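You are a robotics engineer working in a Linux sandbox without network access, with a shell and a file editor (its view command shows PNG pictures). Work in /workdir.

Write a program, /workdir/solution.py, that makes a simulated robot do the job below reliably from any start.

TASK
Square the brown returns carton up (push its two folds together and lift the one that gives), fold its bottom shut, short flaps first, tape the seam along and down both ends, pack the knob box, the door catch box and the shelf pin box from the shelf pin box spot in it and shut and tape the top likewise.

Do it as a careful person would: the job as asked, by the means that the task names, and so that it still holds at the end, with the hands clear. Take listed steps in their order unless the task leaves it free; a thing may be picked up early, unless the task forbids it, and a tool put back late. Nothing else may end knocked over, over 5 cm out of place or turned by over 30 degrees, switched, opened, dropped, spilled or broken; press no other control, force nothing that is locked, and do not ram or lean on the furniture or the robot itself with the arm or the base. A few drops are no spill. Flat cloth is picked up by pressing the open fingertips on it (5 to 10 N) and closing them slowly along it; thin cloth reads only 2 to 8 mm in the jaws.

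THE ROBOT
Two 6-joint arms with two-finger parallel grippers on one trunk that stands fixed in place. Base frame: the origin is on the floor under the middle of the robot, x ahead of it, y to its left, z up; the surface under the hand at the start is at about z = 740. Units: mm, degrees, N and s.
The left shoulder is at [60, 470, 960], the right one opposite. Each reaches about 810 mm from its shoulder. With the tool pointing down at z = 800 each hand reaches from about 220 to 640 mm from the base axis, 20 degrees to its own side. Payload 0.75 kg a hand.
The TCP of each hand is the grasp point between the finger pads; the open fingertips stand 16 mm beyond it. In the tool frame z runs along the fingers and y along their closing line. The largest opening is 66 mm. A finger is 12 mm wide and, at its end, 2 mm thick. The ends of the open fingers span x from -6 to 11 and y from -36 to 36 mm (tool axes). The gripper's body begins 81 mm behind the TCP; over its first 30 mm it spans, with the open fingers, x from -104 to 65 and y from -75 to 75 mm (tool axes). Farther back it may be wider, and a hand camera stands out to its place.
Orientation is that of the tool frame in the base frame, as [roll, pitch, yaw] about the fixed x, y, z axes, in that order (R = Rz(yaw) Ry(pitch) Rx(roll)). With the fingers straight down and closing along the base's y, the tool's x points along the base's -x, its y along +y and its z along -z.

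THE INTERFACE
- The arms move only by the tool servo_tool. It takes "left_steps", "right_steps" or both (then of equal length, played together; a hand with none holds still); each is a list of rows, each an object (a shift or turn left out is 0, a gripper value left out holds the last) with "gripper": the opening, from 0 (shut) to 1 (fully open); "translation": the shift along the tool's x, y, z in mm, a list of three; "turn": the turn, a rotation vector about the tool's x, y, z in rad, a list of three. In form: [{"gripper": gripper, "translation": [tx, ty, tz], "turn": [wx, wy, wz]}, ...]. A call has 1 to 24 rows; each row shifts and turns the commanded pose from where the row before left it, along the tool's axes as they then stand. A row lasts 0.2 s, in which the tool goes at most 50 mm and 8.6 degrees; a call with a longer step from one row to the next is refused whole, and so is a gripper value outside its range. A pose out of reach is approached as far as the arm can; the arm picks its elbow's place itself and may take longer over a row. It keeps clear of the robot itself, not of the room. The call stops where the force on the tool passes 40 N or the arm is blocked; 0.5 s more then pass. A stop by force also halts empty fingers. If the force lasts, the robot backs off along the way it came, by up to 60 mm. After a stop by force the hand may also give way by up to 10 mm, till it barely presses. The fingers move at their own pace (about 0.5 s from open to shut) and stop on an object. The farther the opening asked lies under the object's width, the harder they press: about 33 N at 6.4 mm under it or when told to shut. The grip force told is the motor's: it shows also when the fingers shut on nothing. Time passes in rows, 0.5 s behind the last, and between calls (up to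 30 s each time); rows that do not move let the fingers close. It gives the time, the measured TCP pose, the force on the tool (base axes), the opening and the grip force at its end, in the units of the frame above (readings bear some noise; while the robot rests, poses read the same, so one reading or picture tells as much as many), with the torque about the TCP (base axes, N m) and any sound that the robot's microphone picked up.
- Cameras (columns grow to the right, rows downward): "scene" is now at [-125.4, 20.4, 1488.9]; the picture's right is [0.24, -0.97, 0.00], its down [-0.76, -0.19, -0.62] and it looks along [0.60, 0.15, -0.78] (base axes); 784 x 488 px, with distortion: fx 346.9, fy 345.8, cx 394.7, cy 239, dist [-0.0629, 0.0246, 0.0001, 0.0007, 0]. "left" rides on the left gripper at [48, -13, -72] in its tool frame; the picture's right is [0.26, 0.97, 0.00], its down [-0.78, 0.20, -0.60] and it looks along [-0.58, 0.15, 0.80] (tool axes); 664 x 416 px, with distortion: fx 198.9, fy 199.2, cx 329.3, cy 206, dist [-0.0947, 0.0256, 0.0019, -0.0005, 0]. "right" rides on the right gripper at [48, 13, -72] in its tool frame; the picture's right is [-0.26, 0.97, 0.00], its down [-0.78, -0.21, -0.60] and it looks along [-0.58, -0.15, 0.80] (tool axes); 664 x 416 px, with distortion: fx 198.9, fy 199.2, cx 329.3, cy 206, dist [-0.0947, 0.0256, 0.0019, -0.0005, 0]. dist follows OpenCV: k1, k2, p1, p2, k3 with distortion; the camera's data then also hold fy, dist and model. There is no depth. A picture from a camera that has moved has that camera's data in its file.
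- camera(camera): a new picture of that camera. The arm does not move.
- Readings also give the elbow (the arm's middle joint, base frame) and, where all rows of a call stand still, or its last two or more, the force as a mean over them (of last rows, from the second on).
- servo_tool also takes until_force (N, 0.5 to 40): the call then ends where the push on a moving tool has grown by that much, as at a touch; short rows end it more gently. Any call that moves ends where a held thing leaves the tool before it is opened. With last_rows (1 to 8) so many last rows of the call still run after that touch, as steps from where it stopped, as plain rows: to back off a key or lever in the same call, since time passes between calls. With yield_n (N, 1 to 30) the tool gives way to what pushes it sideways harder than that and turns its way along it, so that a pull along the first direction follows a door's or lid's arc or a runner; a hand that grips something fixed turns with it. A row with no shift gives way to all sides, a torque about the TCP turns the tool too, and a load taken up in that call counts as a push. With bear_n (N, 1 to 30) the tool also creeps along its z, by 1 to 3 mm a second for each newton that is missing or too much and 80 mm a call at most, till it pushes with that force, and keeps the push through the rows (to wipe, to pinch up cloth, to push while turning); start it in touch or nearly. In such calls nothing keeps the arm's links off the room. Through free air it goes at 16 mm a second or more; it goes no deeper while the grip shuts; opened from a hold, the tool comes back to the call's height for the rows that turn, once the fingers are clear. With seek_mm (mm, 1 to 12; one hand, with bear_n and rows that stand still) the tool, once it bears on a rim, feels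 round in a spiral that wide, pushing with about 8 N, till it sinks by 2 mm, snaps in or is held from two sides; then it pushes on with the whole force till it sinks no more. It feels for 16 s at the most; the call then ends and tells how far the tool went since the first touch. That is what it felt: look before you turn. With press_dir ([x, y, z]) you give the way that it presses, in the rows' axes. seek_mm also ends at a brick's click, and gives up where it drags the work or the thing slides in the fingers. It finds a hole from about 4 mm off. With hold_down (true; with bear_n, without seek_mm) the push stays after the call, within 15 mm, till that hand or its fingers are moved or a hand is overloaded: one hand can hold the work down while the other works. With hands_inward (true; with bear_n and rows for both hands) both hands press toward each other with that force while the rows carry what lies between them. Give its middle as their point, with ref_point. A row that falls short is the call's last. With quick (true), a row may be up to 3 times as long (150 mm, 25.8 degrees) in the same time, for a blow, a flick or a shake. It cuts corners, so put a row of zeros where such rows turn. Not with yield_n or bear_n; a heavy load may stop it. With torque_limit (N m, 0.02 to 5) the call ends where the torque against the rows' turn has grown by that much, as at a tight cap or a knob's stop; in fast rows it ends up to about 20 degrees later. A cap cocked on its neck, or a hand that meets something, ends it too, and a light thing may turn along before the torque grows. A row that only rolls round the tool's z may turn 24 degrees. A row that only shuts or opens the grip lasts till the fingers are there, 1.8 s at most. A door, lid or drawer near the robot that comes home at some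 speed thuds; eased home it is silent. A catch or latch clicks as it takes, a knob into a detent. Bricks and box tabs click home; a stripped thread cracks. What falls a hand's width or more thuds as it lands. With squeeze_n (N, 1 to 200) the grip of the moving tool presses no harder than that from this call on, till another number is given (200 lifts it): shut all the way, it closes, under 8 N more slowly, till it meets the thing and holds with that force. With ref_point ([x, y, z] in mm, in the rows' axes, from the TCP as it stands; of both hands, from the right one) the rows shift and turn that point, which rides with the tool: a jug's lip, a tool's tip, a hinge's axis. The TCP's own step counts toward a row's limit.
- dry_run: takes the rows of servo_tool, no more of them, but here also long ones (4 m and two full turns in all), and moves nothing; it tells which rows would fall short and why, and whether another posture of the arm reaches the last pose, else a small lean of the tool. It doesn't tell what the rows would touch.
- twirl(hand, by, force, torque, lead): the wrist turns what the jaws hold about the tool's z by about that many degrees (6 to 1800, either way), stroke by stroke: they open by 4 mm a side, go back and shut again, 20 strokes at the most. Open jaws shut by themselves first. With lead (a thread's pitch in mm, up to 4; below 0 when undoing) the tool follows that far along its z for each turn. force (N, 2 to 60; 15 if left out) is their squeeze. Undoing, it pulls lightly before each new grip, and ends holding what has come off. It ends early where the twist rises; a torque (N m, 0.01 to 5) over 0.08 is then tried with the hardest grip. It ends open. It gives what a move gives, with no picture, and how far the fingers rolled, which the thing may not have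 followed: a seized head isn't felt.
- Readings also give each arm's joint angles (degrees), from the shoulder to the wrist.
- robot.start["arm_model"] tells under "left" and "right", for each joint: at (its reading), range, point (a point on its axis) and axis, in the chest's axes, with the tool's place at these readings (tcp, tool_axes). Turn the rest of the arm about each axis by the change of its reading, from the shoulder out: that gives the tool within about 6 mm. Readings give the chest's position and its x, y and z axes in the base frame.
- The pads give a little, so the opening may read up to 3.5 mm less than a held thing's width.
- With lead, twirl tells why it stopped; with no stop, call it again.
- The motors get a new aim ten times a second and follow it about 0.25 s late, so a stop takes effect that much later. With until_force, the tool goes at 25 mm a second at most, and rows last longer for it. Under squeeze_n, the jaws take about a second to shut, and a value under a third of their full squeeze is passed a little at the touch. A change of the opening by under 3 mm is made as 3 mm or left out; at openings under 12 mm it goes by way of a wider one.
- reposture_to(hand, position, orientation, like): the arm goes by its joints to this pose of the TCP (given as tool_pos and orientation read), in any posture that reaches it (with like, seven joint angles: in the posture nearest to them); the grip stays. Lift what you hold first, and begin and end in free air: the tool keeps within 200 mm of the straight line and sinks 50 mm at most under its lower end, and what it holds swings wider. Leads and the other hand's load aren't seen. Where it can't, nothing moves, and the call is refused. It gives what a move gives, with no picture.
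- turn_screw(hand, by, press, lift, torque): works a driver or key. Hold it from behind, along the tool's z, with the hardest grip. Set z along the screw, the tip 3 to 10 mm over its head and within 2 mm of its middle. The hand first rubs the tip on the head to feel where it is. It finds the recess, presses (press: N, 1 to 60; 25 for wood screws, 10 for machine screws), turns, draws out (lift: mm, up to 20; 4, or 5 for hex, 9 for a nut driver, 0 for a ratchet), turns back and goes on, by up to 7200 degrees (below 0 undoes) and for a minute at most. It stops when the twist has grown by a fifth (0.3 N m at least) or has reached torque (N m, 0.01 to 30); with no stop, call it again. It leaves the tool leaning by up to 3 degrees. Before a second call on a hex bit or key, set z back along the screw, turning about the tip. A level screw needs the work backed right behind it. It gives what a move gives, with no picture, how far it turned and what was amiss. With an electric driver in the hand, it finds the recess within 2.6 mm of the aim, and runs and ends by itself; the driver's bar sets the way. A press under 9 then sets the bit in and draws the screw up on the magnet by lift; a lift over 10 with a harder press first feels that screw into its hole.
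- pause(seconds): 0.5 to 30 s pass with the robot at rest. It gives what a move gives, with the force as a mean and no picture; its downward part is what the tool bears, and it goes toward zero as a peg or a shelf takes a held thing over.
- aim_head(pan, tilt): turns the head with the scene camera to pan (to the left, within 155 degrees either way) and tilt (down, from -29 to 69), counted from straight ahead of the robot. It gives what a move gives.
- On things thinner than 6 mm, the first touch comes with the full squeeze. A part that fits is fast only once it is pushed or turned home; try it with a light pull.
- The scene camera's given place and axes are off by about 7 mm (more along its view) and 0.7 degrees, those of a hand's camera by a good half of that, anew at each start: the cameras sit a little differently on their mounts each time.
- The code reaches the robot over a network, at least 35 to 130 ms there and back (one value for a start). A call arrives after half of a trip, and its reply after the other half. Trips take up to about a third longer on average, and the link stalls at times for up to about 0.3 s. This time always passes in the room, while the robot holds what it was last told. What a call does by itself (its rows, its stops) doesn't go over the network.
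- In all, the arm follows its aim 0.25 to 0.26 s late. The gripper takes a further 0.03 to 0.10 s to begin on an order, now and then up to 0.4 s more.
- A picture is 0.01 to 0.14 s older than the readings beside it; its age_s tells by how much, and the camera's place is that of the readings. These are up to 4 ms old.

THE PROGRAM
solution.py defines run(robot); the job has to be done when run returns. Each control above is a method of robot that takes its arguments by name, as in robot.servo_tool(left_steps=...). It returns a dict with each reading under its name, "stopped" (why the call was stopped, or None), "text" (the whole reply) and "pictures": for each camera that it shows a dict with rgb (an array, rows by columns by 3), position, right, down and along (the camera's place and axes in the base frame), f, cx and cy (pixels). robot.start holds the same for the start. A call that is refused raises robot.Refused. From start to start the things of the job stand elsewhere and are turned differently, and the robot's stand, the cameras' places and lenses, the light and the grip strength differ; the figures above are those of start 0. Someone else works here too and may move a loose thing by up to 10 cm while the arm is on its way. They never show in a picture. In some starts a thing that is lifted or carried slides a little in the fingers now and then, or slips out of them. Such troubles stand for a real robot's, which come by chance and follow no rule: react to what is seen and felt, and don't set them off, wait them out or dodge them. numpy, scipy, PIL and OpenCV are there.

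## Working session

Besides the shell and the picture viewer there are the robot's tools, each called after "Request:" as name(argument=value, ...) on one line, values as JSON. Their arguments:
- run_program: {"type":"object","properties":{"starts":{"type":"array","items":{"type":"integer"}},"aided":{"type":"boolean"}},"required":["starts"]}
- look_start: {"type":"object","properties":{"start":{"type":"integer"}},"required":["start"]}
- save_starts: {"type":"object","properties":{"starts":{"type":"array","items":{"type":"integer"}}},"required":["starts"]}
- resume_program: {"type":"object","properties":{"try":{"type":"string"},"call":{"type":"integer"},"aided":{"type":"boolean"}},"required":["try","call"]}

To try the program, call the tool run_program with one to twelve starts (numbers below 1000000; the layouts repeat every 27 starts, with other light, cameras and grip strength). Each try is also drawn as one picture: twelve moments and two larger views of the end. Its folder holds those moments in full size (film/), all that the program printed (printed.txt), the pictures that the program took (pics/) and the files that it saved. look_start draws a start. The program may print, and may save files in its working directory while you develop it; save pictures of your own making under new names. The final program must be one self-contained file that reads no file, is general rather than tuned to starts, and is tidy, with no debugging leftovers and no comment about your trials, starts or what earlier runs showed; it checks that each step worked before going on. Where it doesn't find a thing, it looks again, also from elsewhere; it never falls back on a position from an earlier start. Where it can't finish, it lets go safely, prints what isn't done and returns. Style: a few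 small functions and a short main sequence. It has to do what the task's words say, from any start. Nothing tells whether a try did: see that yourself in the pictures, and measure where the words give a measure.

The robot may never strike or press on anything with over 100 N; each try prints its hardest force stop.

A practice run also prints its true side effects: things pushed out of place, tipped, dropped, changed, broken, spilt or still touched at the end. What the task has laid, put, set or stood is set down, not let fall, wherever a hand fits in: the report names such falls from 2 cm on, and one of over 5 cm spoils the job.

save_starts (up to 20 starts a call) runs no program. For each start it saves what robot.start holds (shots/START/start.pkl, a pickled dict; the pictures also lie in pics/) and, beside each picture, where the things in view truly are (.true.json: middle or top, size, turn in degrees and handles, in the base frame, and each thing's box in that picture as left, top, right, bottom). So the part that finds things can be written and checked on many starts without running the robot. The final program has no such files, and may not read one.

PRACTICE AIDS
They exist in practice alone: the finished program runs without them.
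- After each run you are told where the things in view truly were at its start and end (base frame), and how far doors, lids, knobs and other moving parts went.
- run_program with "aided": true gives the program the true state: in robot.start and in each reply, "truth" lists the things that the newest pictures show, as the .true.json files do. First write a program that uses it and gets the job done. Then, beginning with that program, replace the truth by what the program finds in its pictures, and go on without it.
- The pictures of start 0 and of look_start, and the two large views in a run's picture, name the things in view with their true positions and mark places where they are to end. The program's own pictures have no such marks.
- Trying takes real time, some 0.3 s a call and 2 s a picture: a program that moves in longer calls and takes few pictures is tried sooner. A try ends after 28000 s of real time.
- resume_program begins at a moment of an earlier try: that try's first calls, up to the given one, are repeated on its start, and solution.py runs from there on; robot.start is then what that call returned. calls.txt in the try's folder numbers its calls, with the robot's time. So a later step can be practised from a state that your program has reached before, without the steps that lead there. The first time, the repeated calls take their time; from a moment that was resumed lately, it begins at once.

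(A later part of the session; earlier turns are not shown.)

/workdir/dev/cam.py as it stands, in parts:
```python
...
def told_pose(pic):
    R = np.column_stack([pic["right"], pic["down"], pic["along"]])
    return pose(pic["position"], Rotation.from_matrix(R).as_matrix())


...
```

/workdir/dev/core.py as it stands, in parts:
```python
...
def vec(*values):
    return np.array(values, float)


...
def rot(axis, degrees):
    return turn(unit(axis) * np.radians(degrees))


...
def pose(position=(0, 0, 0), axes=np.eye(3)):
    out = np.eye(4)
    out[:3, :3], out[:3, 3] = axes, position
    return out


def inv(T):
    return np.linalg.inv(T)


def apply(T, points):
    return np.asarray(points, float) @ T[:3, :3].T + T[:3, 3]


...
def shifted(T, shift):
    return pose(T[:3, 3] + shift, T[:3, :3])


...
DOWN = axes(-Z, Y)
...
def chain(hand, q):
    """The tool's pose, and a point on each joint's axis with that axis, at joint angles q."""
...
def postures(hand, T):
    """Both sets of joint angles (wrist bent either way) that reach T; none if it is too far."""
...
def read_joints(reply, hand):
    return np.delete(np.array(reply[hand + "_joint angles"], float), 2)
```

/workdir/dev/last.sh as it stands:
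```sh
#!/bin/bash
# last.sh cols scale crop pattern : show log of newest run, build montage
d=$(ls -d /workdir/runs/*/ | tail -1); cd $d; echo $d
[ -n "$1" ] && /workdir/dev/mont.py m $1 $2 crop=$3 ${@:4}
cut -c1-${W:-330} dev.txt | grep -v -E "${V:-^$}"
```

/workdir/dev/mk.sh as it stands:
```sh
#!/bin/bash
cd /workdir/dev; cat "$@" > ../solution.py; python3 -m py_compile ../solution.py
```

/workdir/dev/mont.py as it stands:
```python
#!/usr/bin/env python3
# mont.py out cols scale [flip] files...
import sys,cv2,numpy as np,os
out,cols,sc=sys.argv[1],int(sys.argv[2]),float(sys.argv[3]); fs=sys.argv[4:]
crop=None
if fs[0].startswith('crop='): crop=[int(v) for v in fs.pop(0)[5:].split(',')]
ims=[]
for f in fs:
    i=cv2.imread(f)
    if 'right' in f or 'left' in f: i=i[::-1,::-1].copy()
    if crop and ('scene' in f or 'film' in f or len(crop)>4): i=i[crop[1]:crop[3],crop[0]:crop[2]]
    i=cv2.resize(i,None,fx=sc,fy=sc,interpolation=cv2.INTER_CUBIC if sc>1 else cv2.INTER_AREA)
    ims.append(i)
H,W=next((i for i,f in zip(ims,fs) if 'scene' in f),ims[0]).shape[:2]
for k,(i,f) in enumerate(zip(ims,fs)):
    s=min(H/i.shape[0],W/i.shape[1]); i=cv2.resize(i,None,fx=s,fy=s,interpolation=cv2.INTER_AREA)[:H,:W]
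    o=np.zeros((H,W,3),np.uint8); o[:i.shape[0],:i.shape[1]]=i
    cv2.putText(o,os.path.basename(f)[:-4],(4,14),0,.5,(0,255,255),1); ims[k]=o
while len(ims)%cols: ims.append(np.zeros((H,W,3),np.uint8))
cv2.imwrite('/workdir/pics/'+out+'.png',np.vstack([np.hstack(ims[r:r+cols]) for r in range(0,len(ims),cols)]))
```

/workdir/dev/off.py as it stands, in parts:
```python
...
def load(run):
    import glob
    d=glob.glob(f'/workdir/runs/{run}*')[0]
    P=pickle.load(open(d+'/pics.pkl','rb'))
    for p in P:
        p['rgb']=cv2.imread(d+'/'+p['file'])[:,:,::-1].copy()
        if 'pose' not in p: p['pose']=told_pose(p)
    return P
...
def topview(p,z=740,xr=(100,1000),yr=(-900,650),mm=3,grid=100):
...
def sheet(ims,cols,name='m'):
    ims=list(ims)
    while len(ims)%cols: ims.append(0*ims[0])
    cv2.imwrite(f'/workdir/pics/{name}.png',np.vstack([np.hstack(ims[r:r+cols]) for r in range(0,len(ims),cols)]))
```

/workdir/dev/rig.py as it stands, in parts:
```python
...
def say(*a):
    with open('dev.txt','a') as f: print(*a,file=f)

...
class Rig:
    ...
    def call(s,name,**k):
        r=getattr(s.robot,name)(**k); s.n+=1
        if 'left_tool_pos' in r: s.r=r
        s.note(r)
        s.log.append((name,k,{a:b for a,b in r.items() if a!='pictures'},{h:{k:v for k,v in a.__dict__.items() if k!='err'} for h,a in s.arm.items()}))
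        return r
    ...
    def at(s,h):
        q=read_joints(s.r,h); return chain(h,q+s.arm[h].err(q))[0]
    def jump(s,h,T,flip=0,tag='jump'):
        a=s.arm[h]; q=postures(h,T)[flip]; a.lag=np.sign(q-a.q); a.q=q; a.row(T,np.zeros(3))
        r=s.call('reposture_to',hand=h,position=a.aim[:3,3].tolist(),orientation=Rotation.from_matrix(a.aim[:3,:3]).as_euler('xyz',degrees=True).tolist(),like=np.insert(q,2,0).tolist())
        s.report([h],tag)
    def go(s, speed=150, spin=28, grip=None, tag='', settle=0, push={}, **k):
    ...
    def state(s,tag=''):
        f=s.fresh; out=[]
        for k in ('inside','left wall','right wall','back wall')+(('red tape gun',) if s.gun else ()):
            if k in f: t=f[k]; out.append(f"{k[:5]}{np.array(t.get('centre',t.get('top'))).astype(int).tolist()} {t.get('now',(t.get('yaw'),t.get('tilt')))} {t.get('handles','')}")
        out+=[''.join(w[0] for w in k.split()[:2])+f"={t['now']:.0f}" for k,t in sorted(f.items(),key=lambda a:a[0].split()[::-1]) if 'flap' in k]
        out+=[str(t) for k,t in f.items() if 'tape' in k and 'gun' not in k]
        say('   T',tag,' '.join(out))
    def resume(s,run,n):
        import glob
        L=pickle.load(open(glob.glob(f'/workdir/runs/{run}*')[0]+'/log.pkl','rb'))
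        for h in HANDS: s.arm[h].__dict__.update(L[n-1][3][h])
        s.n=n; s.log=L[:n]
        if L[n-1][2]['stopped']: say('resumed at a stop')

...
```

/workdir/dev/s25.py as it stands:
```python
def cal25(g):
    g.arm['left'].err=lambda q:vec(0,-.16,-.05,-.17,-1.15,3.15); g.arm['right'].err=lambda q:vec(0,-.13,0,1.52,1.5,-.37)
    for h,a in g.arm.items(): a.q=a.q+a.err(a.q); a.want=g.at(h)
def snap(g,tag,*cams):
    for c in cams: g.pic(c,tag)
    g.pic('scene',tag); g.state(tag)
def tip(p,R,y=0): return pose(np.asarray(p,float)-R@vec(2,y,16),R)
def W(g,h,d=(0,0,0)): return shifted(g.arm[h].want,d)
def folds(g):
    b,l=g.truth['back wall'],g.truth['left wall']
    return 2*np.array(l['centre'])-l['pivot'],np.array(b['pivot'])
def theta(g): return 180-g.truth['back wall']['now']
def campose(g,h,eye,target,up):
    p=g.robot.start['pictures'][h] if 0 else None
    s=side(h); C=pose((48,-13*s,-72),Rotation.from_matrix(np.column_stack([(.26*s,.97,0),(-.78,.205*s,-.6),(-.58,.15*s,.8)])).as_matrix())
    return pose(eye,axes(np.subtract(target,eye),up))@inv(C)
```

View /workdir/pics/m.png

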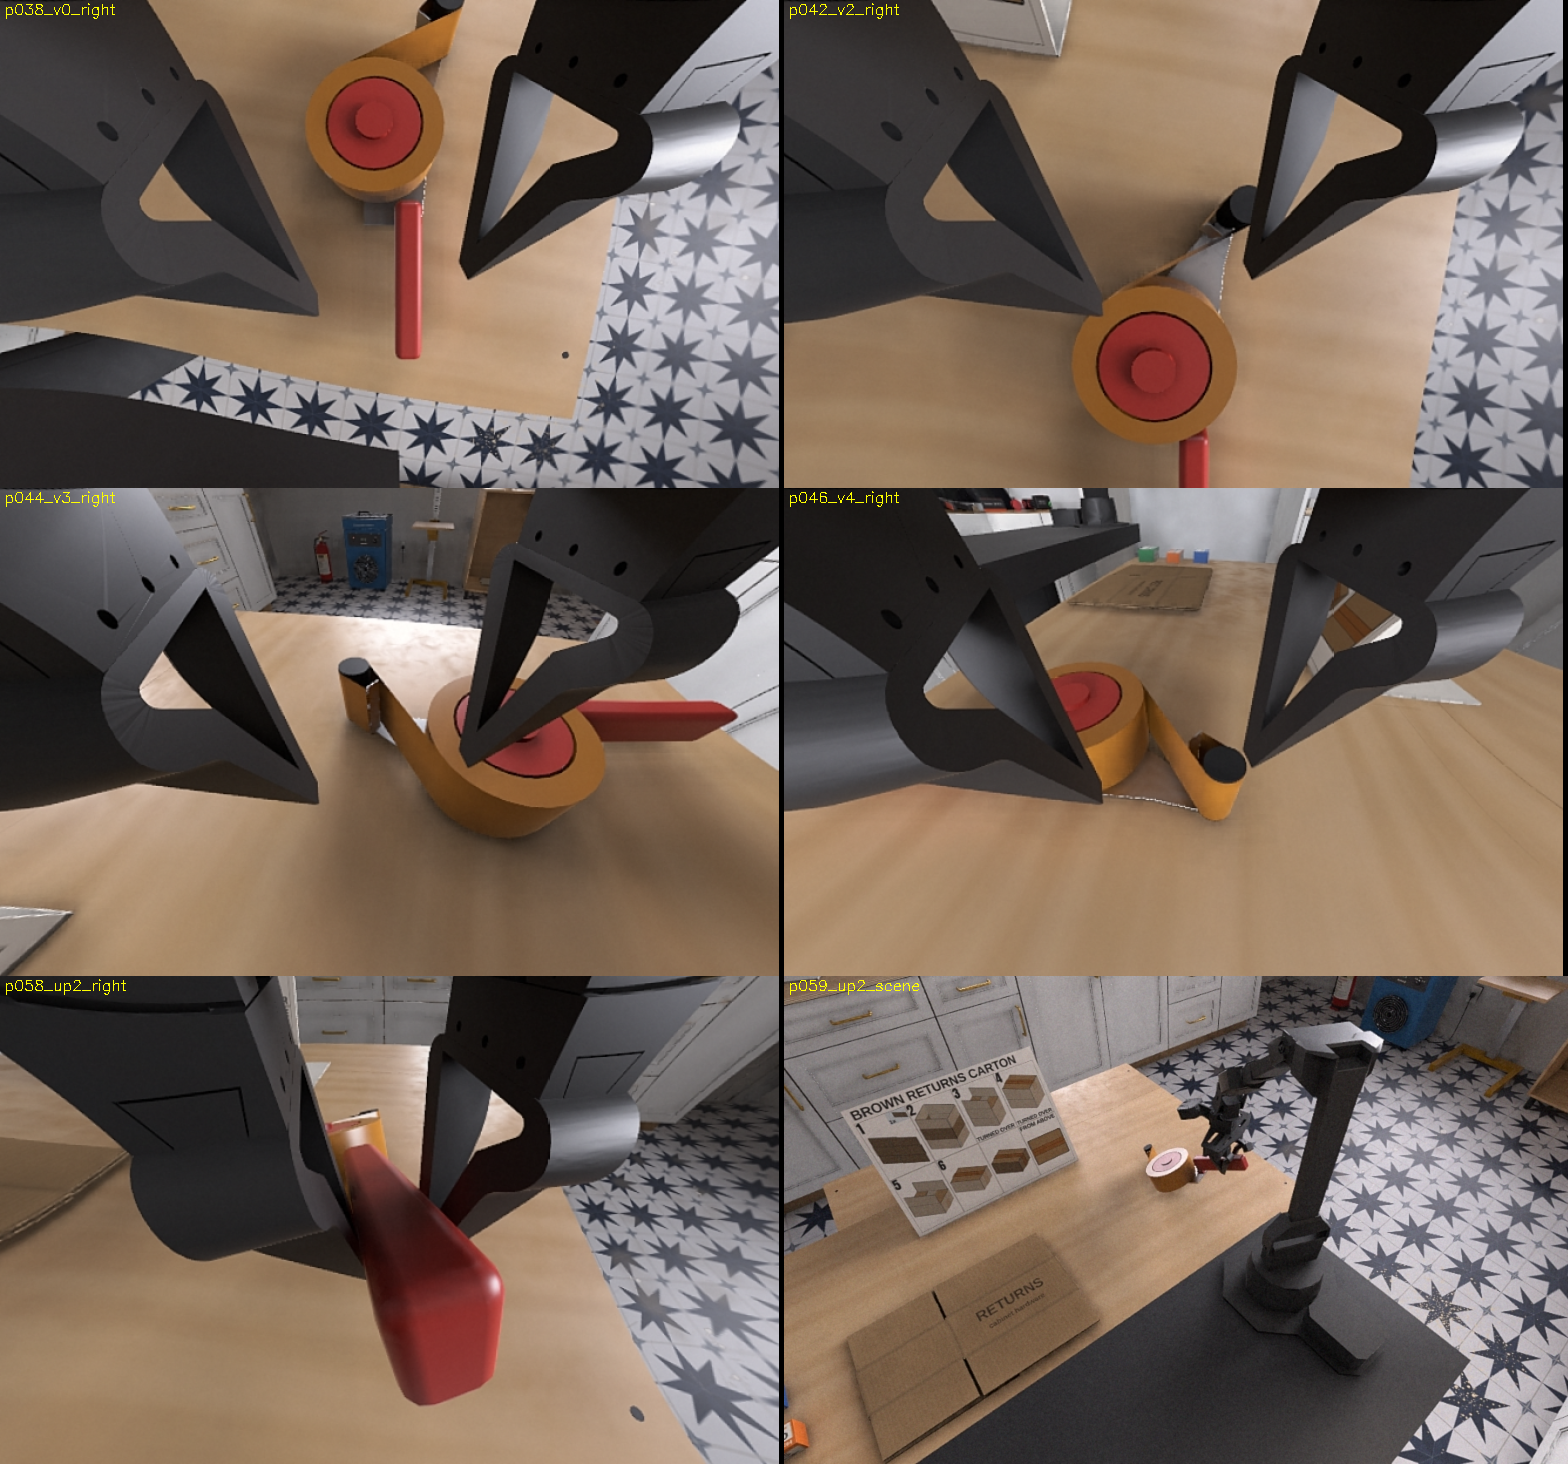

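```bash
cd /workdir/dev; cat >> off.py <<'E'
ERR25={'left':vec(0,-.16,-.05,-.17,-1.15,3.15),'right':vec(0,-.13,0,1.52,1.5,-.37)}
def fix25(p):
    h=p['camera']
    if h in ERR25:
        q=p['joints'][h]; p['pose']=chain(h,q+ERR25[h])[0]@inv(chain(h,q)[0])@told_pose(p)
    return p
E
cat > an5.py <<'E'
exec(open('off.py').read())
P=[fix25(p) for p in load('020')]; G=pose((420,-550,769),rot(Z,10))
ims=[]
for f,z in (('v0',17),('v1',24),('v1',-27)):
    p=dict(next(p for p in P if f in p['file'])); p['pose']=inv(G)@p['pose']
    ims.append(topview(p,z,(-170,170),(-80,80),.5,20))
a=next(p for p in P if 'v3' in p['file'])['rgb'][::-1,::-1,::-1][135:225,270:360]; b=next(p for p in P if 'v4' in p['file'])['rgb'][::-1,::-1,::-1][200:290,320:410]
ims.append(np.vstack([cv2.resize(i,(340,340),interpolation=cv2.INTER_CUBIC) for i in (a,b)]))
sheet(ims,4)
E
python3 an5.py
```

```text
(no output)
```

View /workdir/pics/m.png

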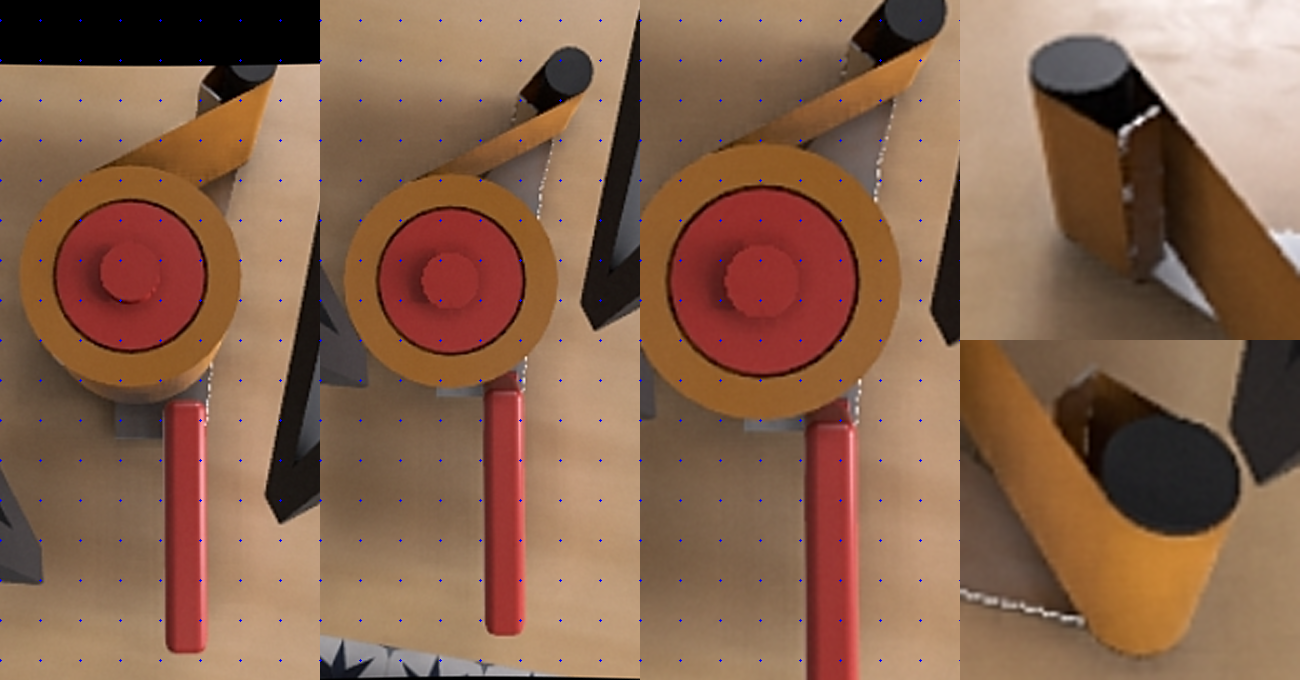

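```bash
cd /workdir/dev; cat > e10.py <<'E'
def main(g):
    cal25(g); g.resume('020',47); g.gun=1; snap(g,'s')
    for name,x,lean,z in (('A',-52,0,744),('B',-38,30,746),('C',-45,15,744)):
        t=g.truth['red tape gun']; G=pose(t['centre'],rot(Z,t['yaw']))
        T=tip(apply(G,(x,-17,z-769)),G[:3,:3]@rot(Y,-lean)@DOWN)
        g.go(right=[shifted(T,70*Z),T],speed=80,tag=name)
        g.go(right=T,grip=0,settle=4,squeeze_n=200); g.state('shut')
        g.go(right=W(g,'right',(0,0,30)),speed=30); g.state('30')
        g.go(right=W(g,'right',(0,0,70)),speed=60,settle=3); snap(g,'up'+name,'right')
        g.call('pause',seconds=15); g.state('15s')
        if name=='C': break
        g.go(right=T,speed=60); g.go(right=T,grip=1,settle=3); g.go(right=shifted(T,70*Z),settle=3); snap(g,'dn')
E
./mk.sh core.py rig.py s25.py e10.py; ./dry.py 020 47
```

```text
dry ok
```

Request:
resume_program(try="020_start25", call=47, aided=true)

```text
start 25: the program ran to its end; ended at 158 s after 30 calls; force stops 0; side effects: returns gun is still touched; picture: runs/021_start25/film.png
truly, at the start (base frame, mm): knob box middle [308.0, 162.0, 759.0], turned 34.0 degrees; brown returns carton inside top [365.0, -105.0, 828.0], turned -90.0 degrees; door catch box middle [406.0, 102.0, 755.0], turned 98.0 degrees; shelf pin box middle [520.0, 120.0, 757.0], turned -81.0 degrees; brown returns carton back wall middle [410.0, -275.0, 752.0], turned to 178.0 degrees (shut 90.0, open 0.0); brown returns carton back bottom flap middle [316.0, -275.0, 752.0], turned to 0.0 degrees (shut 90.0, open 0.0); brown returns carton back top flap middle [504.0, -275.0, 752.0], turned to 0.0 degrees (shut 90.0, open 0.0); brown returns carton left wall middle [410.0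, -70.0, 749.0], turned to 2.0 degrees (shut 90.0, open 0.0); brown returns carton front bottom flap middle [316.0, -105.0, 742.0], turned to 0.0 degrees (shut 90.0, open 0.0); brown returns carton front top flap middle [504.0, -105.0, 742.0], turned to 0.0 degrees (shut 90.0, open 0.0); brown returns carton left bottom flap middle [320.0, -70.0, 749.0], turned to 0.0 degrees (shut 90.0, open 0.0); brown returns carton left top flap middle [500.0, -70.0, 749.0], turned to 0.0 degrees (shut 90.0, open 0.0); red tape gun middle [420.0, -550.0, 769.0], turned 10.0 degrees; carton leaflet middle [780.0, -190.0, 873.0], turned -90.0 degrees
truly, at the end (base frame, mm): brown returns carton middle [387.0, 95.0, 742.0], turned -91.0 degrees; knob box middle [282.0, 351.0, 759.0], turned -91.0 degrees; brown returns carton inside top [342.0, 95.0, 828.0], turned -91.0 degrees; door catch box middle [379.0, 355.0, 755.0], turned 90.0 degrees; shelf pin box middle [474.0, 357.0, 757.0], turned -90.0 degrees; red tape gun middle [429.0, -558.0, 865.0], turned 11.0 degrees; brown returns carton left wall middle [387.0, 130.0, 749.0], turned to 2.0 degrees (shut 90.0, open 0.0); brown returns carton left bottom flap middle [297.0, 131.0, 749.0], turned to 0.0 degrees (shut 90.0, open 0.0); brown returns carton left top flap middle [477.0, 129.0, 749.0], turned to 0.0 degrees (shut 90.0, open 0.0); brown returns carton front bottom flap middle [293.0, 96.0, 742.0], turned to 0.0 degrees (shut 90.0, open 0.0); brown returns carton front top flap middle [481.0, 94.0, 742.0], turned to 0.0 degrees (shut 90.0, open 0.0)
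truly, parts that move: brown returns carton back wall turns from 90 (shut) to 0 (open) degrees: 178 at the start, 178 to 178 on the way, 178 at the end; brown returns carton back bottom flap turns from 90 (shut) to 0 (open) degrees: 0 at the start, 0 to 0 on the way, 0 at the end; brown returns carton back top flap turns from 90 (shut) to 0 (open) degrees: 0 at the start, 0 to 0 on the way, 0 at the end; brown returns carton left wall turns from 90 (shut) to 0 (open) degrees: 2 at the start, 2 to 2 on the way, 2 at the end; brown returns carton front bottom flap turns from 90 (shut) to 0 (open) degrees: 0 at the start, 0 to 0 on the way, 0 at the end; brown returns carton front top flap turns from 90 (shut) to 0 (open) degrees: 0 at the start, 0 to 0 on the way, 0 at the end; brown returns carton left bottom flap turns from 90 (shut) to 0 (open) degrees: 0 at the start, 0 to 0 on the way, 0 at the end; brown returns carton left top flap turns from 90 (shut) to 0 (open) degrees: 0 at the start, 0 to 0 on the way, 0 at the end
```

```bash
cd /workdir/dev; W=250 ./last.sh 3 .6 0,0,784,488 'p*up*right*' 'p*up*scene*' | sed 's/insid.*red t//; s/ [a-z][bt]=.*//'
```

```text
/workdir/runs/021_start25/
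   T s [420, -550, 769] (10.0, 0) [[331.0, -583.0, 769.0]]
#49 t75.6 A r p[ 372 -573  758] e[-2.   2.  -2.2] a[0.1 0.5 0. ] F[0 0 4] g65.5 q[-18  23 125  -2  31 -28]
#50 t77.6  r p[ 372 -575  757] e[-1.7  0.5 -3. ] a[-0.2  0.4  0.3] F[-3  0  5] g19.7 q[-18  23 125  -2  30 -28]
   T shut [421, -552, 769] (10.0, 0) [[332.0, -586.0, 769.0]]
#51 t79.1  r p[ 368 -573  784] e[-5.6  2.3 -5.9] a[0.3 1.4 0.4] F[  0   1 -12] g19.4 q[-18  19 125  -2  36 -28]
   T 30 [418, -551, 794] (10.0, 2) [[329.0, -584.0, 798.0]]
#52 t81.5  r p[ 372 -575  857] e[-1.3  0.1 -3.4] a[0.1 1.  0.2] F[  0   0 -11] g19.4 q[-18   8 121  -2  50 -28]
   T upA [423, -553, 867] (10.0, 2) [[333.0, -586.0, 870.0]]
   T 15s [425, -554, 871] (10.0, 2) [[336.0, -587.0, 874.0]]
#56 t99.6  r p[ 371 -575  758] e[-2.3  0.9 -1.6] a[-0.1  0.5  0.5] F[ 0 -1  5] g19.4 q[-18  23 125  -2  31 -28]
#57 t102.2  r p[ 371 -574  758] e[-2.3  1.1 -1.6] a[-0.   0.5  0.4] F[ 1 -1  0] g66.1 q[-18  23 125  -2  31 -28]
#58 t103.9  r p[ 376 -575  829] e[ 2.3 -0.1 -0.6] a[-0.3 -0.   0. ] F[-1  0 -6] g66.1 q[-18  12 123  -2  43 -28]
   T dn [420, -552, 769] (10.0, 0) [[331.0, -586.0, 769.0]]
#60 t106.8 B r p[ 376 -577  760] e[-3.5 -0.1 -1.2] a[ 0.3  0.4 -0. ] F[-10   6  12] g65.5 q[ -30   21  142  106   18 -144]
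#61 t108.7  r p[ 379 -578  759] e[-0.6 -2.  -1.4] a[-0.  -0.1 -0.4] F[-6  1  9] g22.0 q[ -30   21  142  108   18 -145]
   T shut [424, -555, 769] (12.0, 0) [[336.0, -591.0, 769.0]]
#62 t110.4  r p[ 375 -577  785] e[-4.2 -0.5 -6. ] a[ 0.3  1.  -0.1] F[  6  -3 -11] g21.8 q[ -30   15  142   87   17 -124]
   T 30 [422, -555, 790] (11.0, 6) [[334.0, -589.0, 799.0]]
#63 t112.8  r p[ 379 -578  859] e[-0.6 -1.9 -1.7] a[0.  0.5 0.3] F[  1  -1 -11] g21.8 q[-30   0 139  47  24 -81]
   T upB [426, -556, 864] (11.0, 5) [[338.0, -591.0, 873.0]]
   T 15s [428, -557, 868] (11.0, 5) [[340.0, -591.0, 876.0]]
#67 t130.8  r p[ 376 -576  760] e[-3.   0.7 -1.3] a[0.1 0.4 0.2] F[-7  4  9] g22.0 q[ -29   21  142  106   18 -144]
#68 t132.8  r p[ 377 -571  759] e[-2.5  5.3 -1.4] a[0.3 0.4 0.8] F[-4  6  8] g64.4 q[ -29   21  142  106   18 -144]
#69 t134.6  r p[ 381 -578  833] e[ 1.3 -1.7  1.7] a[ 0.1 -0.2 -0.2] F[ 1  0 -5] g66.1 q[-30   5 141  62  20 -96]
   T dn [423, -554, 769] (10.0, 0) [[334.0, -587.0, 769.0]]
#71 t136.8 C r p[ 378 -577  759] e[-1.1  1.7 -1.2] a[-0.1  0.6  0.1] F[-2 -1  9] g66.1 q[-23  20 133  28  15 -60]
#72 t138.8  r p[ 378 -579  758] e[-1.3 -0.2 -1.5] a[-0.1  0.6 -0. ] F[-4 -1  7] g20.9 q[-24  20 133  28  15 -61]
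   T shut [424, -557, 769] (12.0, 1) [[336.0, -592.0, 769.0]]
#73 t140.3  r p[ 375 -576  784] e[-4.7  3.  -6.3] a[0.6 1.2 0.3] F[  0   0 -12] g20.9 q[-24  15 133  22  20 -54]
   T 30 [423, -553, 788] (11.0, 8) [[335.0, -588.0, 801.0]]
#74 t142.7  r p[ 378 -579  857] e[-1.2  0.3 -2.8] a[0.1 0.6 0.6] F[  1   0 -11] g20.9 q[-24   3 130  13  34 -45]
   T upC [427, -556, 861] (11.0, 8) [[339.0, -591.0, 874.0]]
   T 15s [429, -558, 865] (11.0, 8) [[341.0, -592.0, 878.0]]
```

```bash
cd /workdir/dev; cat >> s25.py <<'E'
ROLLER=vec(141,-50,0)
GRASP=tip((-52,-17,744-769),DOWN)
def gun_at(p,s,psi):
    x=np.cos(np.radians(psi))*s-np.sin(np.radians(psi))*Z; z=np.cross(Z,s)
    R=np.column_stack([x,np.cross(z,x),z]); return pose(np.asarray(p,float)-R@ROLLER,R)
def jpath(h,q0,q1,step=5):
    n=int(np.abs(q1-q0).max()/step)+1
    return [chain(h,q)[0] for q in np.linspace(q0,q1,n+1)[1:]]
E
cat > e11.py <<'E'
def main(g):
    cal25(g); g.resume('021',52); g.gun=1; snap(g,'s')
    g.call('aim_head',pan=-25,tilt=48)
    T=lambda x,z,psi=110: gun_at((x,-290,z),-X,psi)@GRASP
    g.go(right=W(g,'right',(0,0,140)))
    say(postures('right',T(520,820)))
    g.go(right=jpath('right',g.arm['right'].q,postures('right',T(520,820))[0]),tag='swing'); snap(g,'a')
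    g.jump('left',campose(g,'left',(440,-60,900),(460,-290,760),Z)); g.go(left=W(g,'left'),grip=1)
    g.go(right=T(520,760),speed=50,tag='near'); snap(g,'b','left')
    g.go(right=T(520,752),speed=10,push={'right':vec(0,0,-3)},tag='press'); snap(g,'c','left')
    for x in (500,470,440,400):
        g.go(right=T(x,752),speed=30,tag='roll'); snap(g,f'd{x}','left')
    g.go(right=T(380,800),speed=30,push={'right':vec(0,0,0)},tag='lift'); snap(g,'e','left','right')
E
./mk.sh core.py rig.py s25.py e11.py; ./dry.py 021 52 v; grep array /tmp/dry/dev.txt
```

```text
EXC
#55  r p[ 374 -575 1009] q[-18  -5 106  -2  77 -28]
#57 swing r p[ 487 -280 1006] q[ -1  29 101  88  90  32]
#57 t81.5 swing r p[ 487 -280 1006] e[ 1.6  1.4 -4.4] a[0.4 0.8 0.3] F[  0   0 -11] g19.4 q[ -1  29 101  88  90  32]
  File "/workdir/solution.py", line 264, in main
    g.jump('left',campose(g,'left',(440,-60,900),(460,-290,760),Z)); g.go(left=W(g,'left'),grip=1)

[array([ -1.4,  27.6, 101.1,  89.1,  91.1,  31.3]), array([  -1.4,   27.6,  101.1,  -90.9,  -91.1, -148.7])]
```

```bash
cd /workdir/dev; sed -i "s/(440,-60,900),(460,-290,760),Z/(400,10,900),(460,-290,840),Z/" e11.py; ./mk.sh core.py rig.py s25.py e11.py; ./dry.py 021 52 v
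```

```text
#55  r p[ 374 -575 1009] q[-18  -5 106  -2  77 -28]
#57 swing r p[ 487 -280 1006] q[ -1  29 101  88  90  32]
#59 jump l p[416 -76 873] q[ 51  44  68  34  35 -68]
#60  l p[416 -76 873] q[ 51  44  68  34  35 -68]
#61 near r p[ 483 -279  942] q[ -1  36 102  88  90  23]
#64 press r p[ 482 -279  930] q[ -1  38 102  87  89  22]
#67 roll r p[ 462 -280  945] q[ -1  33 108  87  89  19]
#70 roll r p[ 432 -281  945] q[ -2  30 115  87  89  15]
#73 roll r p[ 402 -281  945] q[ -2  27 122  87  89  11]
#76 roll r p[ 363 -282  945] q[ -2  23 131  86  89   6]
#79 lift r p[ 342 -282  995] q[ -2  11 135  86  90  14]
dry ok
```

Request:
resume_program(try="021_start25", call=52, aided=true)

```text
start 25: the program ran to its end; ended at 109 s after 30 calls; force stops 0; side effects: returns gun is still touched; picture: runs/022_start25/film.png
truly, at the start (base frame, mm): knob box middle [308.0, 162.0, 759.0], turned 34.0 degrees; brown returns carton inside top [365.0, -105.0, 828.0], turned -90.0 degrees; door catch box middle [406.0, 102.0, 755.0], turned 98.0 degrees; shelf pin box middle [520.0, 120.0, 757.0], turned -81.0 degrees; brown returns carton back wall middle [410.0, -275.0, 752.0], turned to 178.0 degrees (shut 90.0, open 0.0); brown returns carton back bottom flap middle [316.0, -275.0, 752.0], turned to 0.0 degrees (shut 90.0, open 0.0); brown returns carton back top flap middle [504.0, -275.0, 752.0], turned to 0.0 degrees (shut 90.0, open 0.0); brown returns carton left wall middle [410.0, -70.0, 749.0], turned to 2.0 degrees (shut 90.0, open 0.0); brown returns carton front bottom flap middle [316.0, -105.0, 742.0], turned to 0.0 degrees (shut 90.0, open 0.0); brown returns carton front top flap middle [504.0, -105.0, 742.0], turned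 to 0.0 degrees (shut 90.0, open 0.0); brown returns carton left bottom flap middle [320.0, -70.0, 749.0], turned to 0.0 degrees (shut 90.0, open 0.0); brown returns carton left top flap middle [500.0, -70.0, 749.0], turned to 0.0 degrees (shut 90.0, open 0.0); red tape gun middle [420.0, -550.0, 769.0], turned 10.0 degrees; carton leaflet middle [780.0, -190.0, 873.0], turned -90.0 degrees
truly, at the end (base frame, mm): knob box middle [282.0, 351.0, 759.0], turned -91.0 degrees; brown returns carton inside top [344.0, 97.0, 828.0], turned -91.0 degrees; door catch box middle [379.0, 355.0, 755.0], turned 90.0 degrees; shelf pin box middle [474.0, 357.0, 757.0], turned -90.0 degrees; red tape gun middle [385.0, -272.0, 942.0], turned 64.0 degrees; brown returns carton back wall middle [384.0, -73.0, 752.0], turned to 178.0 degrees (shut 90.0, open 0.0); brown returns carton right wall middle [383.0, -109.0, 745.0], turned to 2.0 degrees (shut 90.0, open 0.0); brown returns carton back top flap middle [478.0, -76.0, 752.0], turned to 0.1 degrees (shut 90.0, open 0.0); brown returns carton back bottom flap middle [290.0, -71.0, 752.0], turned to 0.0 degrees (shut 90.0, open 0.0); brown returns carton front top flap middle [482.0, 94.0, 742.0], turned to 0.0 degrees (shut 90.0, open 0.0); brown returns carton left wall middle [389.0, 131.0, 749.0], turned to 2.0 degrees (shut 90.0, open 0.0); brown returns carton left top flap middle [479.0, 129.0, 749.0], turned to 0.0 degrees (shut 90.0, open 0.0); brown returns carton front bottom flap middle [294.0, 99.0, 742.0], turned to 0.0 degrees (shut 90.0, open 0.0); brown returns carton left bottom flap middle [299.0, 134.0, 749.0], turned to 0.0 degrees (shut 90.0, open 0.0); carton leaflet middle [780.0, -190.0, 873.0],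 turned -90.0 degrees
truly, parts that move: brown returns carton back wall turns from 90 (shut) to 0 (open) degrees: 178 at the start, 178 to 178 on the way, 178 at the end; brown returns carton back bottom flap turns from 90 (shut) to 0 (open) degrees: 0 at the start, 0 to 0 on the way, 0 at the end; brown returns carton back top flap turns from 90 (shut) to 0 (open) degrees: 0 at the start, 0 to 0.1 on the way, 0.1 at the end; brown returns carton left wall turns from 90 (shut) to 0 (open) degrees: 2 at the start, 2 to 2 on the way, 2 at the end; brown returns carton front bottom flap turns from 90 (shut) to 0 (open) degrees: 0 at the start, 0 to 0 on the way, 0 at the end; brown returns carton front top flap turns from 90 (shut) to 0 (open) degrees: 0 at the start, 0 to 0 on the way, 0 at the end; brown returns carton left bottom flap turns from 90 (shut) to 0 (open) degrees: 0 at the start, 0 to 0 on the way, 0 at the end; brown returns carton left top flap turns from 90 (shut) to 0 (open) degrees: 0 at the start, 0 to 0 on the way, 0 at the end
```

```bash
cd /workdir/dev; W=250 ./last.sh 3 .6 0,0,784,488 'p*_c_left*' 'p*d440_left*' 'p*_e_left*'  'p*_c_scene*' 'p*d440_scene*' 'p*_e_scene*'| sed 's/insid.*red t//; s/ [a-z][bt]=[-0-9]*//g'
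```

```text
/workdir/runs/022_start25/
   T s [423, -553, 867] (10.0, 2) [[333.0, -586.0, 870.0]]
#55 t84.6  r p[ 375 -575  998] e[ 1.4 -0.  -2. ] a[0.  0.6 0.2] F[  1   0 -10] g19.7 q[-18  -3 106  -2  76 -28]
[array([ -1.4,  27.6, 101.1,  89.1,  91.1,  31.3]), array([  -1.4,   27.6,  101.1,  -90.9,  -91.1, -148.7])]
#57 t93.0 swing r p[ 486 -282 1004] e[ 0.7 -0.5 -6.4] a[-0.6  1.   0.5] F[-8  0 -2] g19.7 q[ -2  29 101  87  90  32]
   T a [526, -271, 961] (63.0, 117) [[486.0, -320.0, 1032.0]]
#59 t95.0 jump l p[417 -75 883] e[ 0.2 -1.3  2.8] a[-0.4 -0.3 -0.1] F[-7 10  1] g0.0 q[ 51  43  68  34  35 -68]
#60 t96.2  l p[419 -76 884] e[ 2.2 -2.6  3.6] a[-0.4 -0.6 -0. ] F[-8 10  1] g65.5 q[ 51  44  67  33  35 -67]
#61 t98.0 near r p[ 483 -281  945] e[-2.6  0.3 -5.3] a[-0.1  1.7  0.4] F[-1 -1 -1] g19.7 q[ -1  36 102  87  90  24]
   T b [522, -270, 901] (64.0, 117) [[483.0, -320.0, 972.0]]
#64 t99.5 press r p[ 483 -281  936] e[-2.8  0.3 -6.8] a[0.1 1.4 0.3] F[-7 -1  5] g19.7 q[ -1  37 102  87  90  22]
   T c [523, -270, 892] (64.0, 117) [[483.0, -320.0, 963.0]]
#67 t101.0 roll r p[ 464 -280  937] e[-1.5  0.8 -5.9] a[0.  1.1 0.4] F[ 8  0 -7] g19.7 q[ -1  35 107  87  90  20]
   T d500 [503, -270, 892] (64.0, 117) [[464.0, -319.0, 963.0]]
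#70 t102.7 roll r p[ 434 -281  936] e[-1.9  0.2 -6.4] a[-0.1  1.3  0.3] F[ 8  0 -6] g19.7 q[ -2  32 115  87  90  16]
   T d470 [473, -271, 892] (64.0, 117) [[433.0, -320.0, 963.0]]
#73 t104.4 roll r p[ 404 -282  937] e[-1.4 -1.4 -6. ] a[-0.2  1.2  0.3] F[ 8  0 -9] g19.7 q[ -2  28 122  86  90  12]
   T d440 [444, -272, 892] (64.0, 117) [[404.0, -321.0, 963.0]]
#76 t106.5 roll r p[ 363 -283  937] e[-2.4 -1.5 -5.9] a[-0.1  1.6  0.3] F[  6   1 -11] g19.7 q[ -2  24 131  86  90   7]
   T d400 [402, -272, 892] (64.0, 117) [[363.0, -321.0, 963.0]]
#79 t109.1 lift r p[ 345 -282  986] e[-0.3 -1.3 -4.6] a[-0.5  1.6  0.4] F[  7   1 -11] g19.7 q[ -2  13 134  86  90  15]
   T e [385, -272, 942] (64.0, 117) [[346.0, -321.0, 1014.0]]
```

View /workdir/pics/m.png

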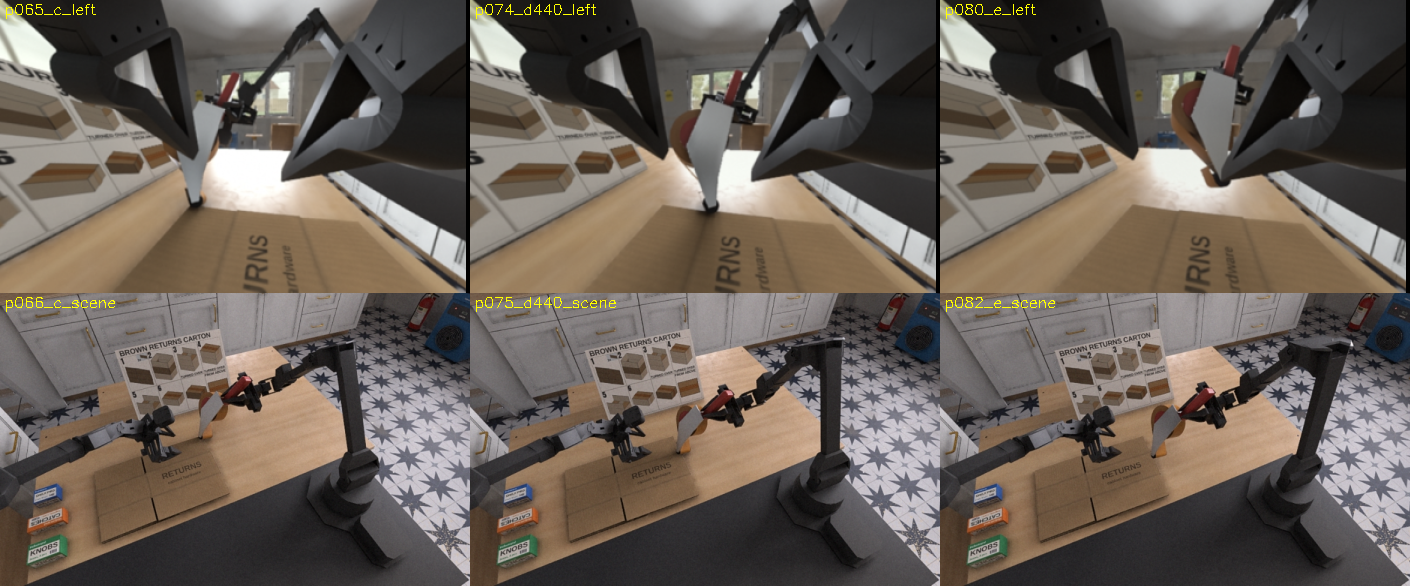

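```bash
cd /workdir/dev; cat > an6.py <<'E'
exec(open('off.py').read())
import glob
L=pickle.load(open(glob.glob(f'/workdir/runs/{sys.argv[1]}*')[0]+'/log.pkl','rb'))
for n,(name,k,r,_) in enumerate(L,1):
    t=[t for t in r.get('truth') or [] if 'gun' in t['name']]
    if n>=int(sys.argv[2]) and t and name!='camera':
        T=inv(chain('right',read_joints(r,'right')+ERR25['right'])[0]); t=t[0]
        print(n,r['t'],name,apply(T,t['centre']),apply(T,t['handles'][0]),r['right_grip_width'],r['right_gripper_force'],r['right_ft_torque'])
print(L[55][2]['text'][:900])
E
python3 an6.py 022 50
```

```text
50 77.6 servo_tool [-52.1  13.8 -12.5] [ 41.5  -3.8 -11.7] 19.7 28.7 [-0.04, -0.4, 0.1]
51 79.1 servo_tool [-52.8  12.8 -11. ] [ 40.7  -3.5 -13. ] 19.4 28.9 [-0.27, 0.04, 0.04]
52 81.5 servo_tool [-53.5  13.1 -11.3] [ 40.9  -3.4 -12.8] 19.4 28.7 [-0.2, 0.05, -0.01]
54 82.8 aim_head [-53.   13.4 -10.8] [ 40.5  -3.3 -12.4] 19.4 29.2 [-0.23, 0.04, -0.04]
55 84.6 servo_tool [-55.2  12.9  15.5] [ 25.2  -2.1 -33.7] 19.7 29.4 [-0.24, 0.04, -0.02]
56 89.9 servo_tool [-58.1  19.4  10.5] [ 21.7   4.4 -39.5] 19.7 29.0 [-0.29, 0.15, -0.1]
57 93.0 servo_tool [-53.8  23.5   9.6] [ 26.    8.2 -38.7] 19.7 29.1 [-0.39, 0.16, -0.11]
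59 95.0 reposture_to [-54.8  23.9   9.7] [ 25.2   8.6 -39.4] 19.7 29.1 [-0.23, 0.15, 0.02]
60 96.2 servo_tool [-54.8  23.9   9.7] [ 25.2   8.6 -39.4] 19.7 29.5 [-0.22, 0.16, 0.07]
61 98.0 servo_tool [-54.4  23.1  10.5] [ 25.3   8.  -39.4] 19.7 29.0 [0.1, 0.23, 0.15]
64 99.5 servo_tool [-54.4  24.   10.4] [ 25.8   8.6 -39.3] 19.7 29.4 [-0.16, 0.11, -0.16]
67 101.0 servo_tool [-55.   22.2  10. ] [ 24.9   8.  -38.8] 19.7 28.8 [0.34, 0.07, 0.05]
70 102.7 servo_tool [-54.6  23.    9.6] [ 25.2   8.6 -39.3] 19.7 29.1 [0.31, 0.1, 0.03]
73 104.4 servo_tool [-55.2  23.2  10.3] [ 24.9   7.9 -38.7] 19.7 29.0 [-0.04, 0.12, -0.14]
76 106.5 servo_tool [-55.1  23.6  10.4] [ 24.9   7.8 -38.5] 19.7 28.0 [0.15, 0.17, 0.07]
79 109.1 servo_tool [-54.3  23.7  10.4] [ 25.    8.7 -38.9] 19.7 28.7 [-0.39, 0.14, -0.12]
t: 89.9
left_tool_pos: [348.5, 302.5, 1006.5]
left_orientation: [-180.0, -0.1, 177.2]
left_wrist_force: [3.1, -1.5, -0.6]
left_ft_torque: [-0.01, 0.01, -0.02]
left_grip_width: 0.0
left_gripper_force: 22.6
left_joint angles: [30.1, -3.8, 0.0, 104.8, 0.1, 79.1, 27.2]
left_elbow: [94.1, 449.9, 1263.2]
right_tool_pos: [445.3, -350.6, 973.7]
right_orientation: [130.0, -37.6, 159.3]
right_wrist_force: [-9.9, 1.6, -3.8]
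right_ft_torque: [-0.29, 0.15, -0.1]
right_grip_width: 19.7
right_gripper_force: 29.0
right_joint angles: [-7.2, 17.9, 0.0, 102.5, 57.1, 85.3, 12.3]
right_elbow: [207.9, -489.1, 1227.0]
right joints allow a turn about the tool's z of: [160.0, -180.0]
chest position: [0.2, -0.0, 959.9]
chest axes: [[1.0, 0.0, -0.0001], [0.0, 1.0, 0.0], [0.0001, 0.0, 1.0]]
head pan, tilt: [-24.9, 48.1]
```

```bash
cd /workdir/dev; cat > e10.py <<'E'
def main(g):
    cal25(g); g.resume('020',47); g.gun=1; snap(g,'s')
    for x,z in ((-52,744),(-52,753),(-48,760),(-70,744),(-70,750),(-70,756),(-70,762),(-95,744),(-95,753),(-95,760),(-125,753)):
        t=g.truth['red tape gun']; G=pose(t['centre'],rot(Z,t['yaw']))
        T=tip(apply(G,(x,-13.5,z+2-769)),G[:3,:3]@DOWN); out=[]
        tilt=lambda: out.append(g.truth['red tape gun']['tilt'])
        g.go(right=[shifted(T,70*Z),T],speed=80)
        g.go(right=T,grip=0,settle=4,squeeze_n=200); at=apply(inv(G),apply(g.at('right'),(2,0,16))); w=g.r['right_grip_width']
        g.go(right=W(g,'right',(0,0,30)),speed=30); tilt()
        g.go(right=W(g,'right',(0,0,30)),speed=60); tilt()
        if out[-1]<12: g.go(right=W(g,'right',(0,0,60)),speed=150); tilt()
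        say('RES',x,z,at,w,out,g.r['right_grip_width'])
        g.go(right=T,speed=60); g.go(right=T,grip=1,settle=3); g.go(right=shifted(T,70*Z),settle=1)
E
./mk.sh core.py rig.py s25.py e10.py; ./dry.py 020 47
```

```text
dry ok
```

Request:
resume_program(try="020_start25", call=47, aided=true)

```text
start 25: the program ran to its end; ended at 207 s after 79 calls; force stops 0; side effects: none; picture: runs/023_start25/film.png
truly, at the start (base frame, mm): knob box middle [308.0, 162.0, 759.0], turned 34.0 degrees; brown returns carton inside top [365.0, -105.0, 828.0], turned -90.0 degrees; door catch box middle [406.0, 102.0, 755.0], turned 98.0 degrees; shelf pin box middle [520.0, 120.0, 757.0], turned -81.0 degrees; brown returns carton back wall middle [410.0, -275.0, 752.0], turned to 178.0 degrees (shut 90.0, open 0.0); brown returns carton back bottom flap middle [316.0, -275.0, 752.0], turned to 0.0 degrees (shut 90.0, open 0.0); brown returns carton back top flap middle [504.0, -275.0, 752.0], turned to 0.0 degrees (shut 90.0, open 0.0); brown returns carton left wall middle [410.0, -70.0, 749.0], turned to 2.0 degrees (shut 90.0, open 0.0); brown returns carton front bottom flap middle [316.0, -105.0, 742.0], turned to 0.0 degrees (shut 90.0, open 0.0); brown returns carton front top flap middle [504.0, -105.0, 742.0], turned to 0.0 degrees (shut 90.0, open 0.0); brown returns carton left bottom flap middle [320.0, -70.0, 749.0], turned to 0.0 degrees (shut 90.0, open 0.0); brown returns carton left top flap middle [500.0, -70.0, 749.0], turned to 0.0 degrees (shut 90.0, open 0.0); red tape gun middle [420.0, -550.0, 769.0], turned 10.0 degrees; carton leaflet middle [780.0, -190.0, 873.0], turned -90.0 degrees
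truly, at the end (base frame, mm): brown returns carton middle [387.0, 95.0, 742.0], turned -91.0 degrees; knob box middle [282.0, 351.0, 759.0], turned -91.0 degrees; brown returns carton inside top [342.0, 95.0, 828.0], turned -91.0 degrees; door catch box middle [379.0, 355.0, 755.0], turned 90.0 degrees; shelf pin box middle [474.0, 357.0, 757.0], turned -90.0 degrees; red tape gun middle [423.0, -549.0, 769.0], turned -4.0 degrees; brown returns carton left wall middle [387.0, 130.0, 749.0], turned to 2.0 degrees (shut 90.0, open 0.0); brown returns carton left bottom flap middle [297.0, 131.0, 749.0], turned to 0.0 degrees (shut 90.0, open 0.0); brown returns carton left top flap middle [477.0, 129.0, 749.0], turned to 0.0 degrees (shut 90.0, open 0.0); brown returns carton front bottom flap middle [293.0, 96.0, 742.0], turned to 0.0 degrees (shut 90.0, open 0.0); brown returns carton front top flap middle [481.0, 94.0, 742.0], turned to 0.0 degrees (shut 90.0, open 0.0)
truly, parts that move: brown returns carton back wall turns from 90 (shut) to 0 (open) degrees: 178 at the start, 178 to 178 on the way, 178 at the end; brown returns carton back bottom flap turns from 90 (shut) to 0 (open) degrees: 0 at the start, 0 to 0 on the way, 0 at the end; brown returns carton back top flap turns from 90 (shut) to 0 (open) degrees: 0 at the start, 0 to 0 on the way, 0 at the end; brown returns carton left wall turns from 90 (shut) to 0 (open) degrees: 2 at the start, 2 to 2 on the way, 2 at the end; brown returns carton front bottom flap turns from 90 (shut) to 0 (open) degrees: 0 at the start, 0 to 0 on the way, 0 at the end; brown returns carton front top flap turns from 90 (shut) to 0 (open) degrees: 0 at the start, 0 to 0 on the way, 0 at the end; brown returns carton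 left bottom flap turns from 90 (shut) to 0 (open) degrees: 0 at the start, 0 to 0 on the way, 0 at the end; brown returns carton left top flap turns from 90 (shut) to 0 (open) degrees: 0 at the start, 0 to 0 on the way, 0 at the end
```

```bash
cd /workdir/dev; W=250 ./last.sh | grep -E 'RES|!!'
```

```text
RES -52 744 [-53.2 -11.7 -26.3] 20.0 [9, 19] 20.0
RES -52 753 [-53.3 -11.7 -16.5] 21.8 [8, 17] 22.0
RES -48 760 [-49.1 -11.6  -8.8] 21.8 [0, 0, 1] 21.8
RES -70 744 [-71.8 -13.4 -25.1] 21.8 [8, 17] 21.8
RES -70 750 [-71.3 -13.5 -17.6] 21.8 [7, 16] 22.0
RES -70 756 [-73.2 -13.7 -12.6] 21.8 [8, 16] 21.8
RES -70 762 [-73.1 -13.1  -6.5] 21.8 [7, 16] 21.8
RES -95 744 [-99.7 -13.  -23.5] 21.8 [7, 15] 21.8
RES -95 753 [-97.8 -12.9 -15.2] 21.8 [7, 14] 21.8
RES -95 760 [-98.4 -12.3  -6.7] 21.8 [7, 14] 21.8
RES -125 753 [-129.9  -13.3  -14.9] 21.8 [6, 13] 21.8
```

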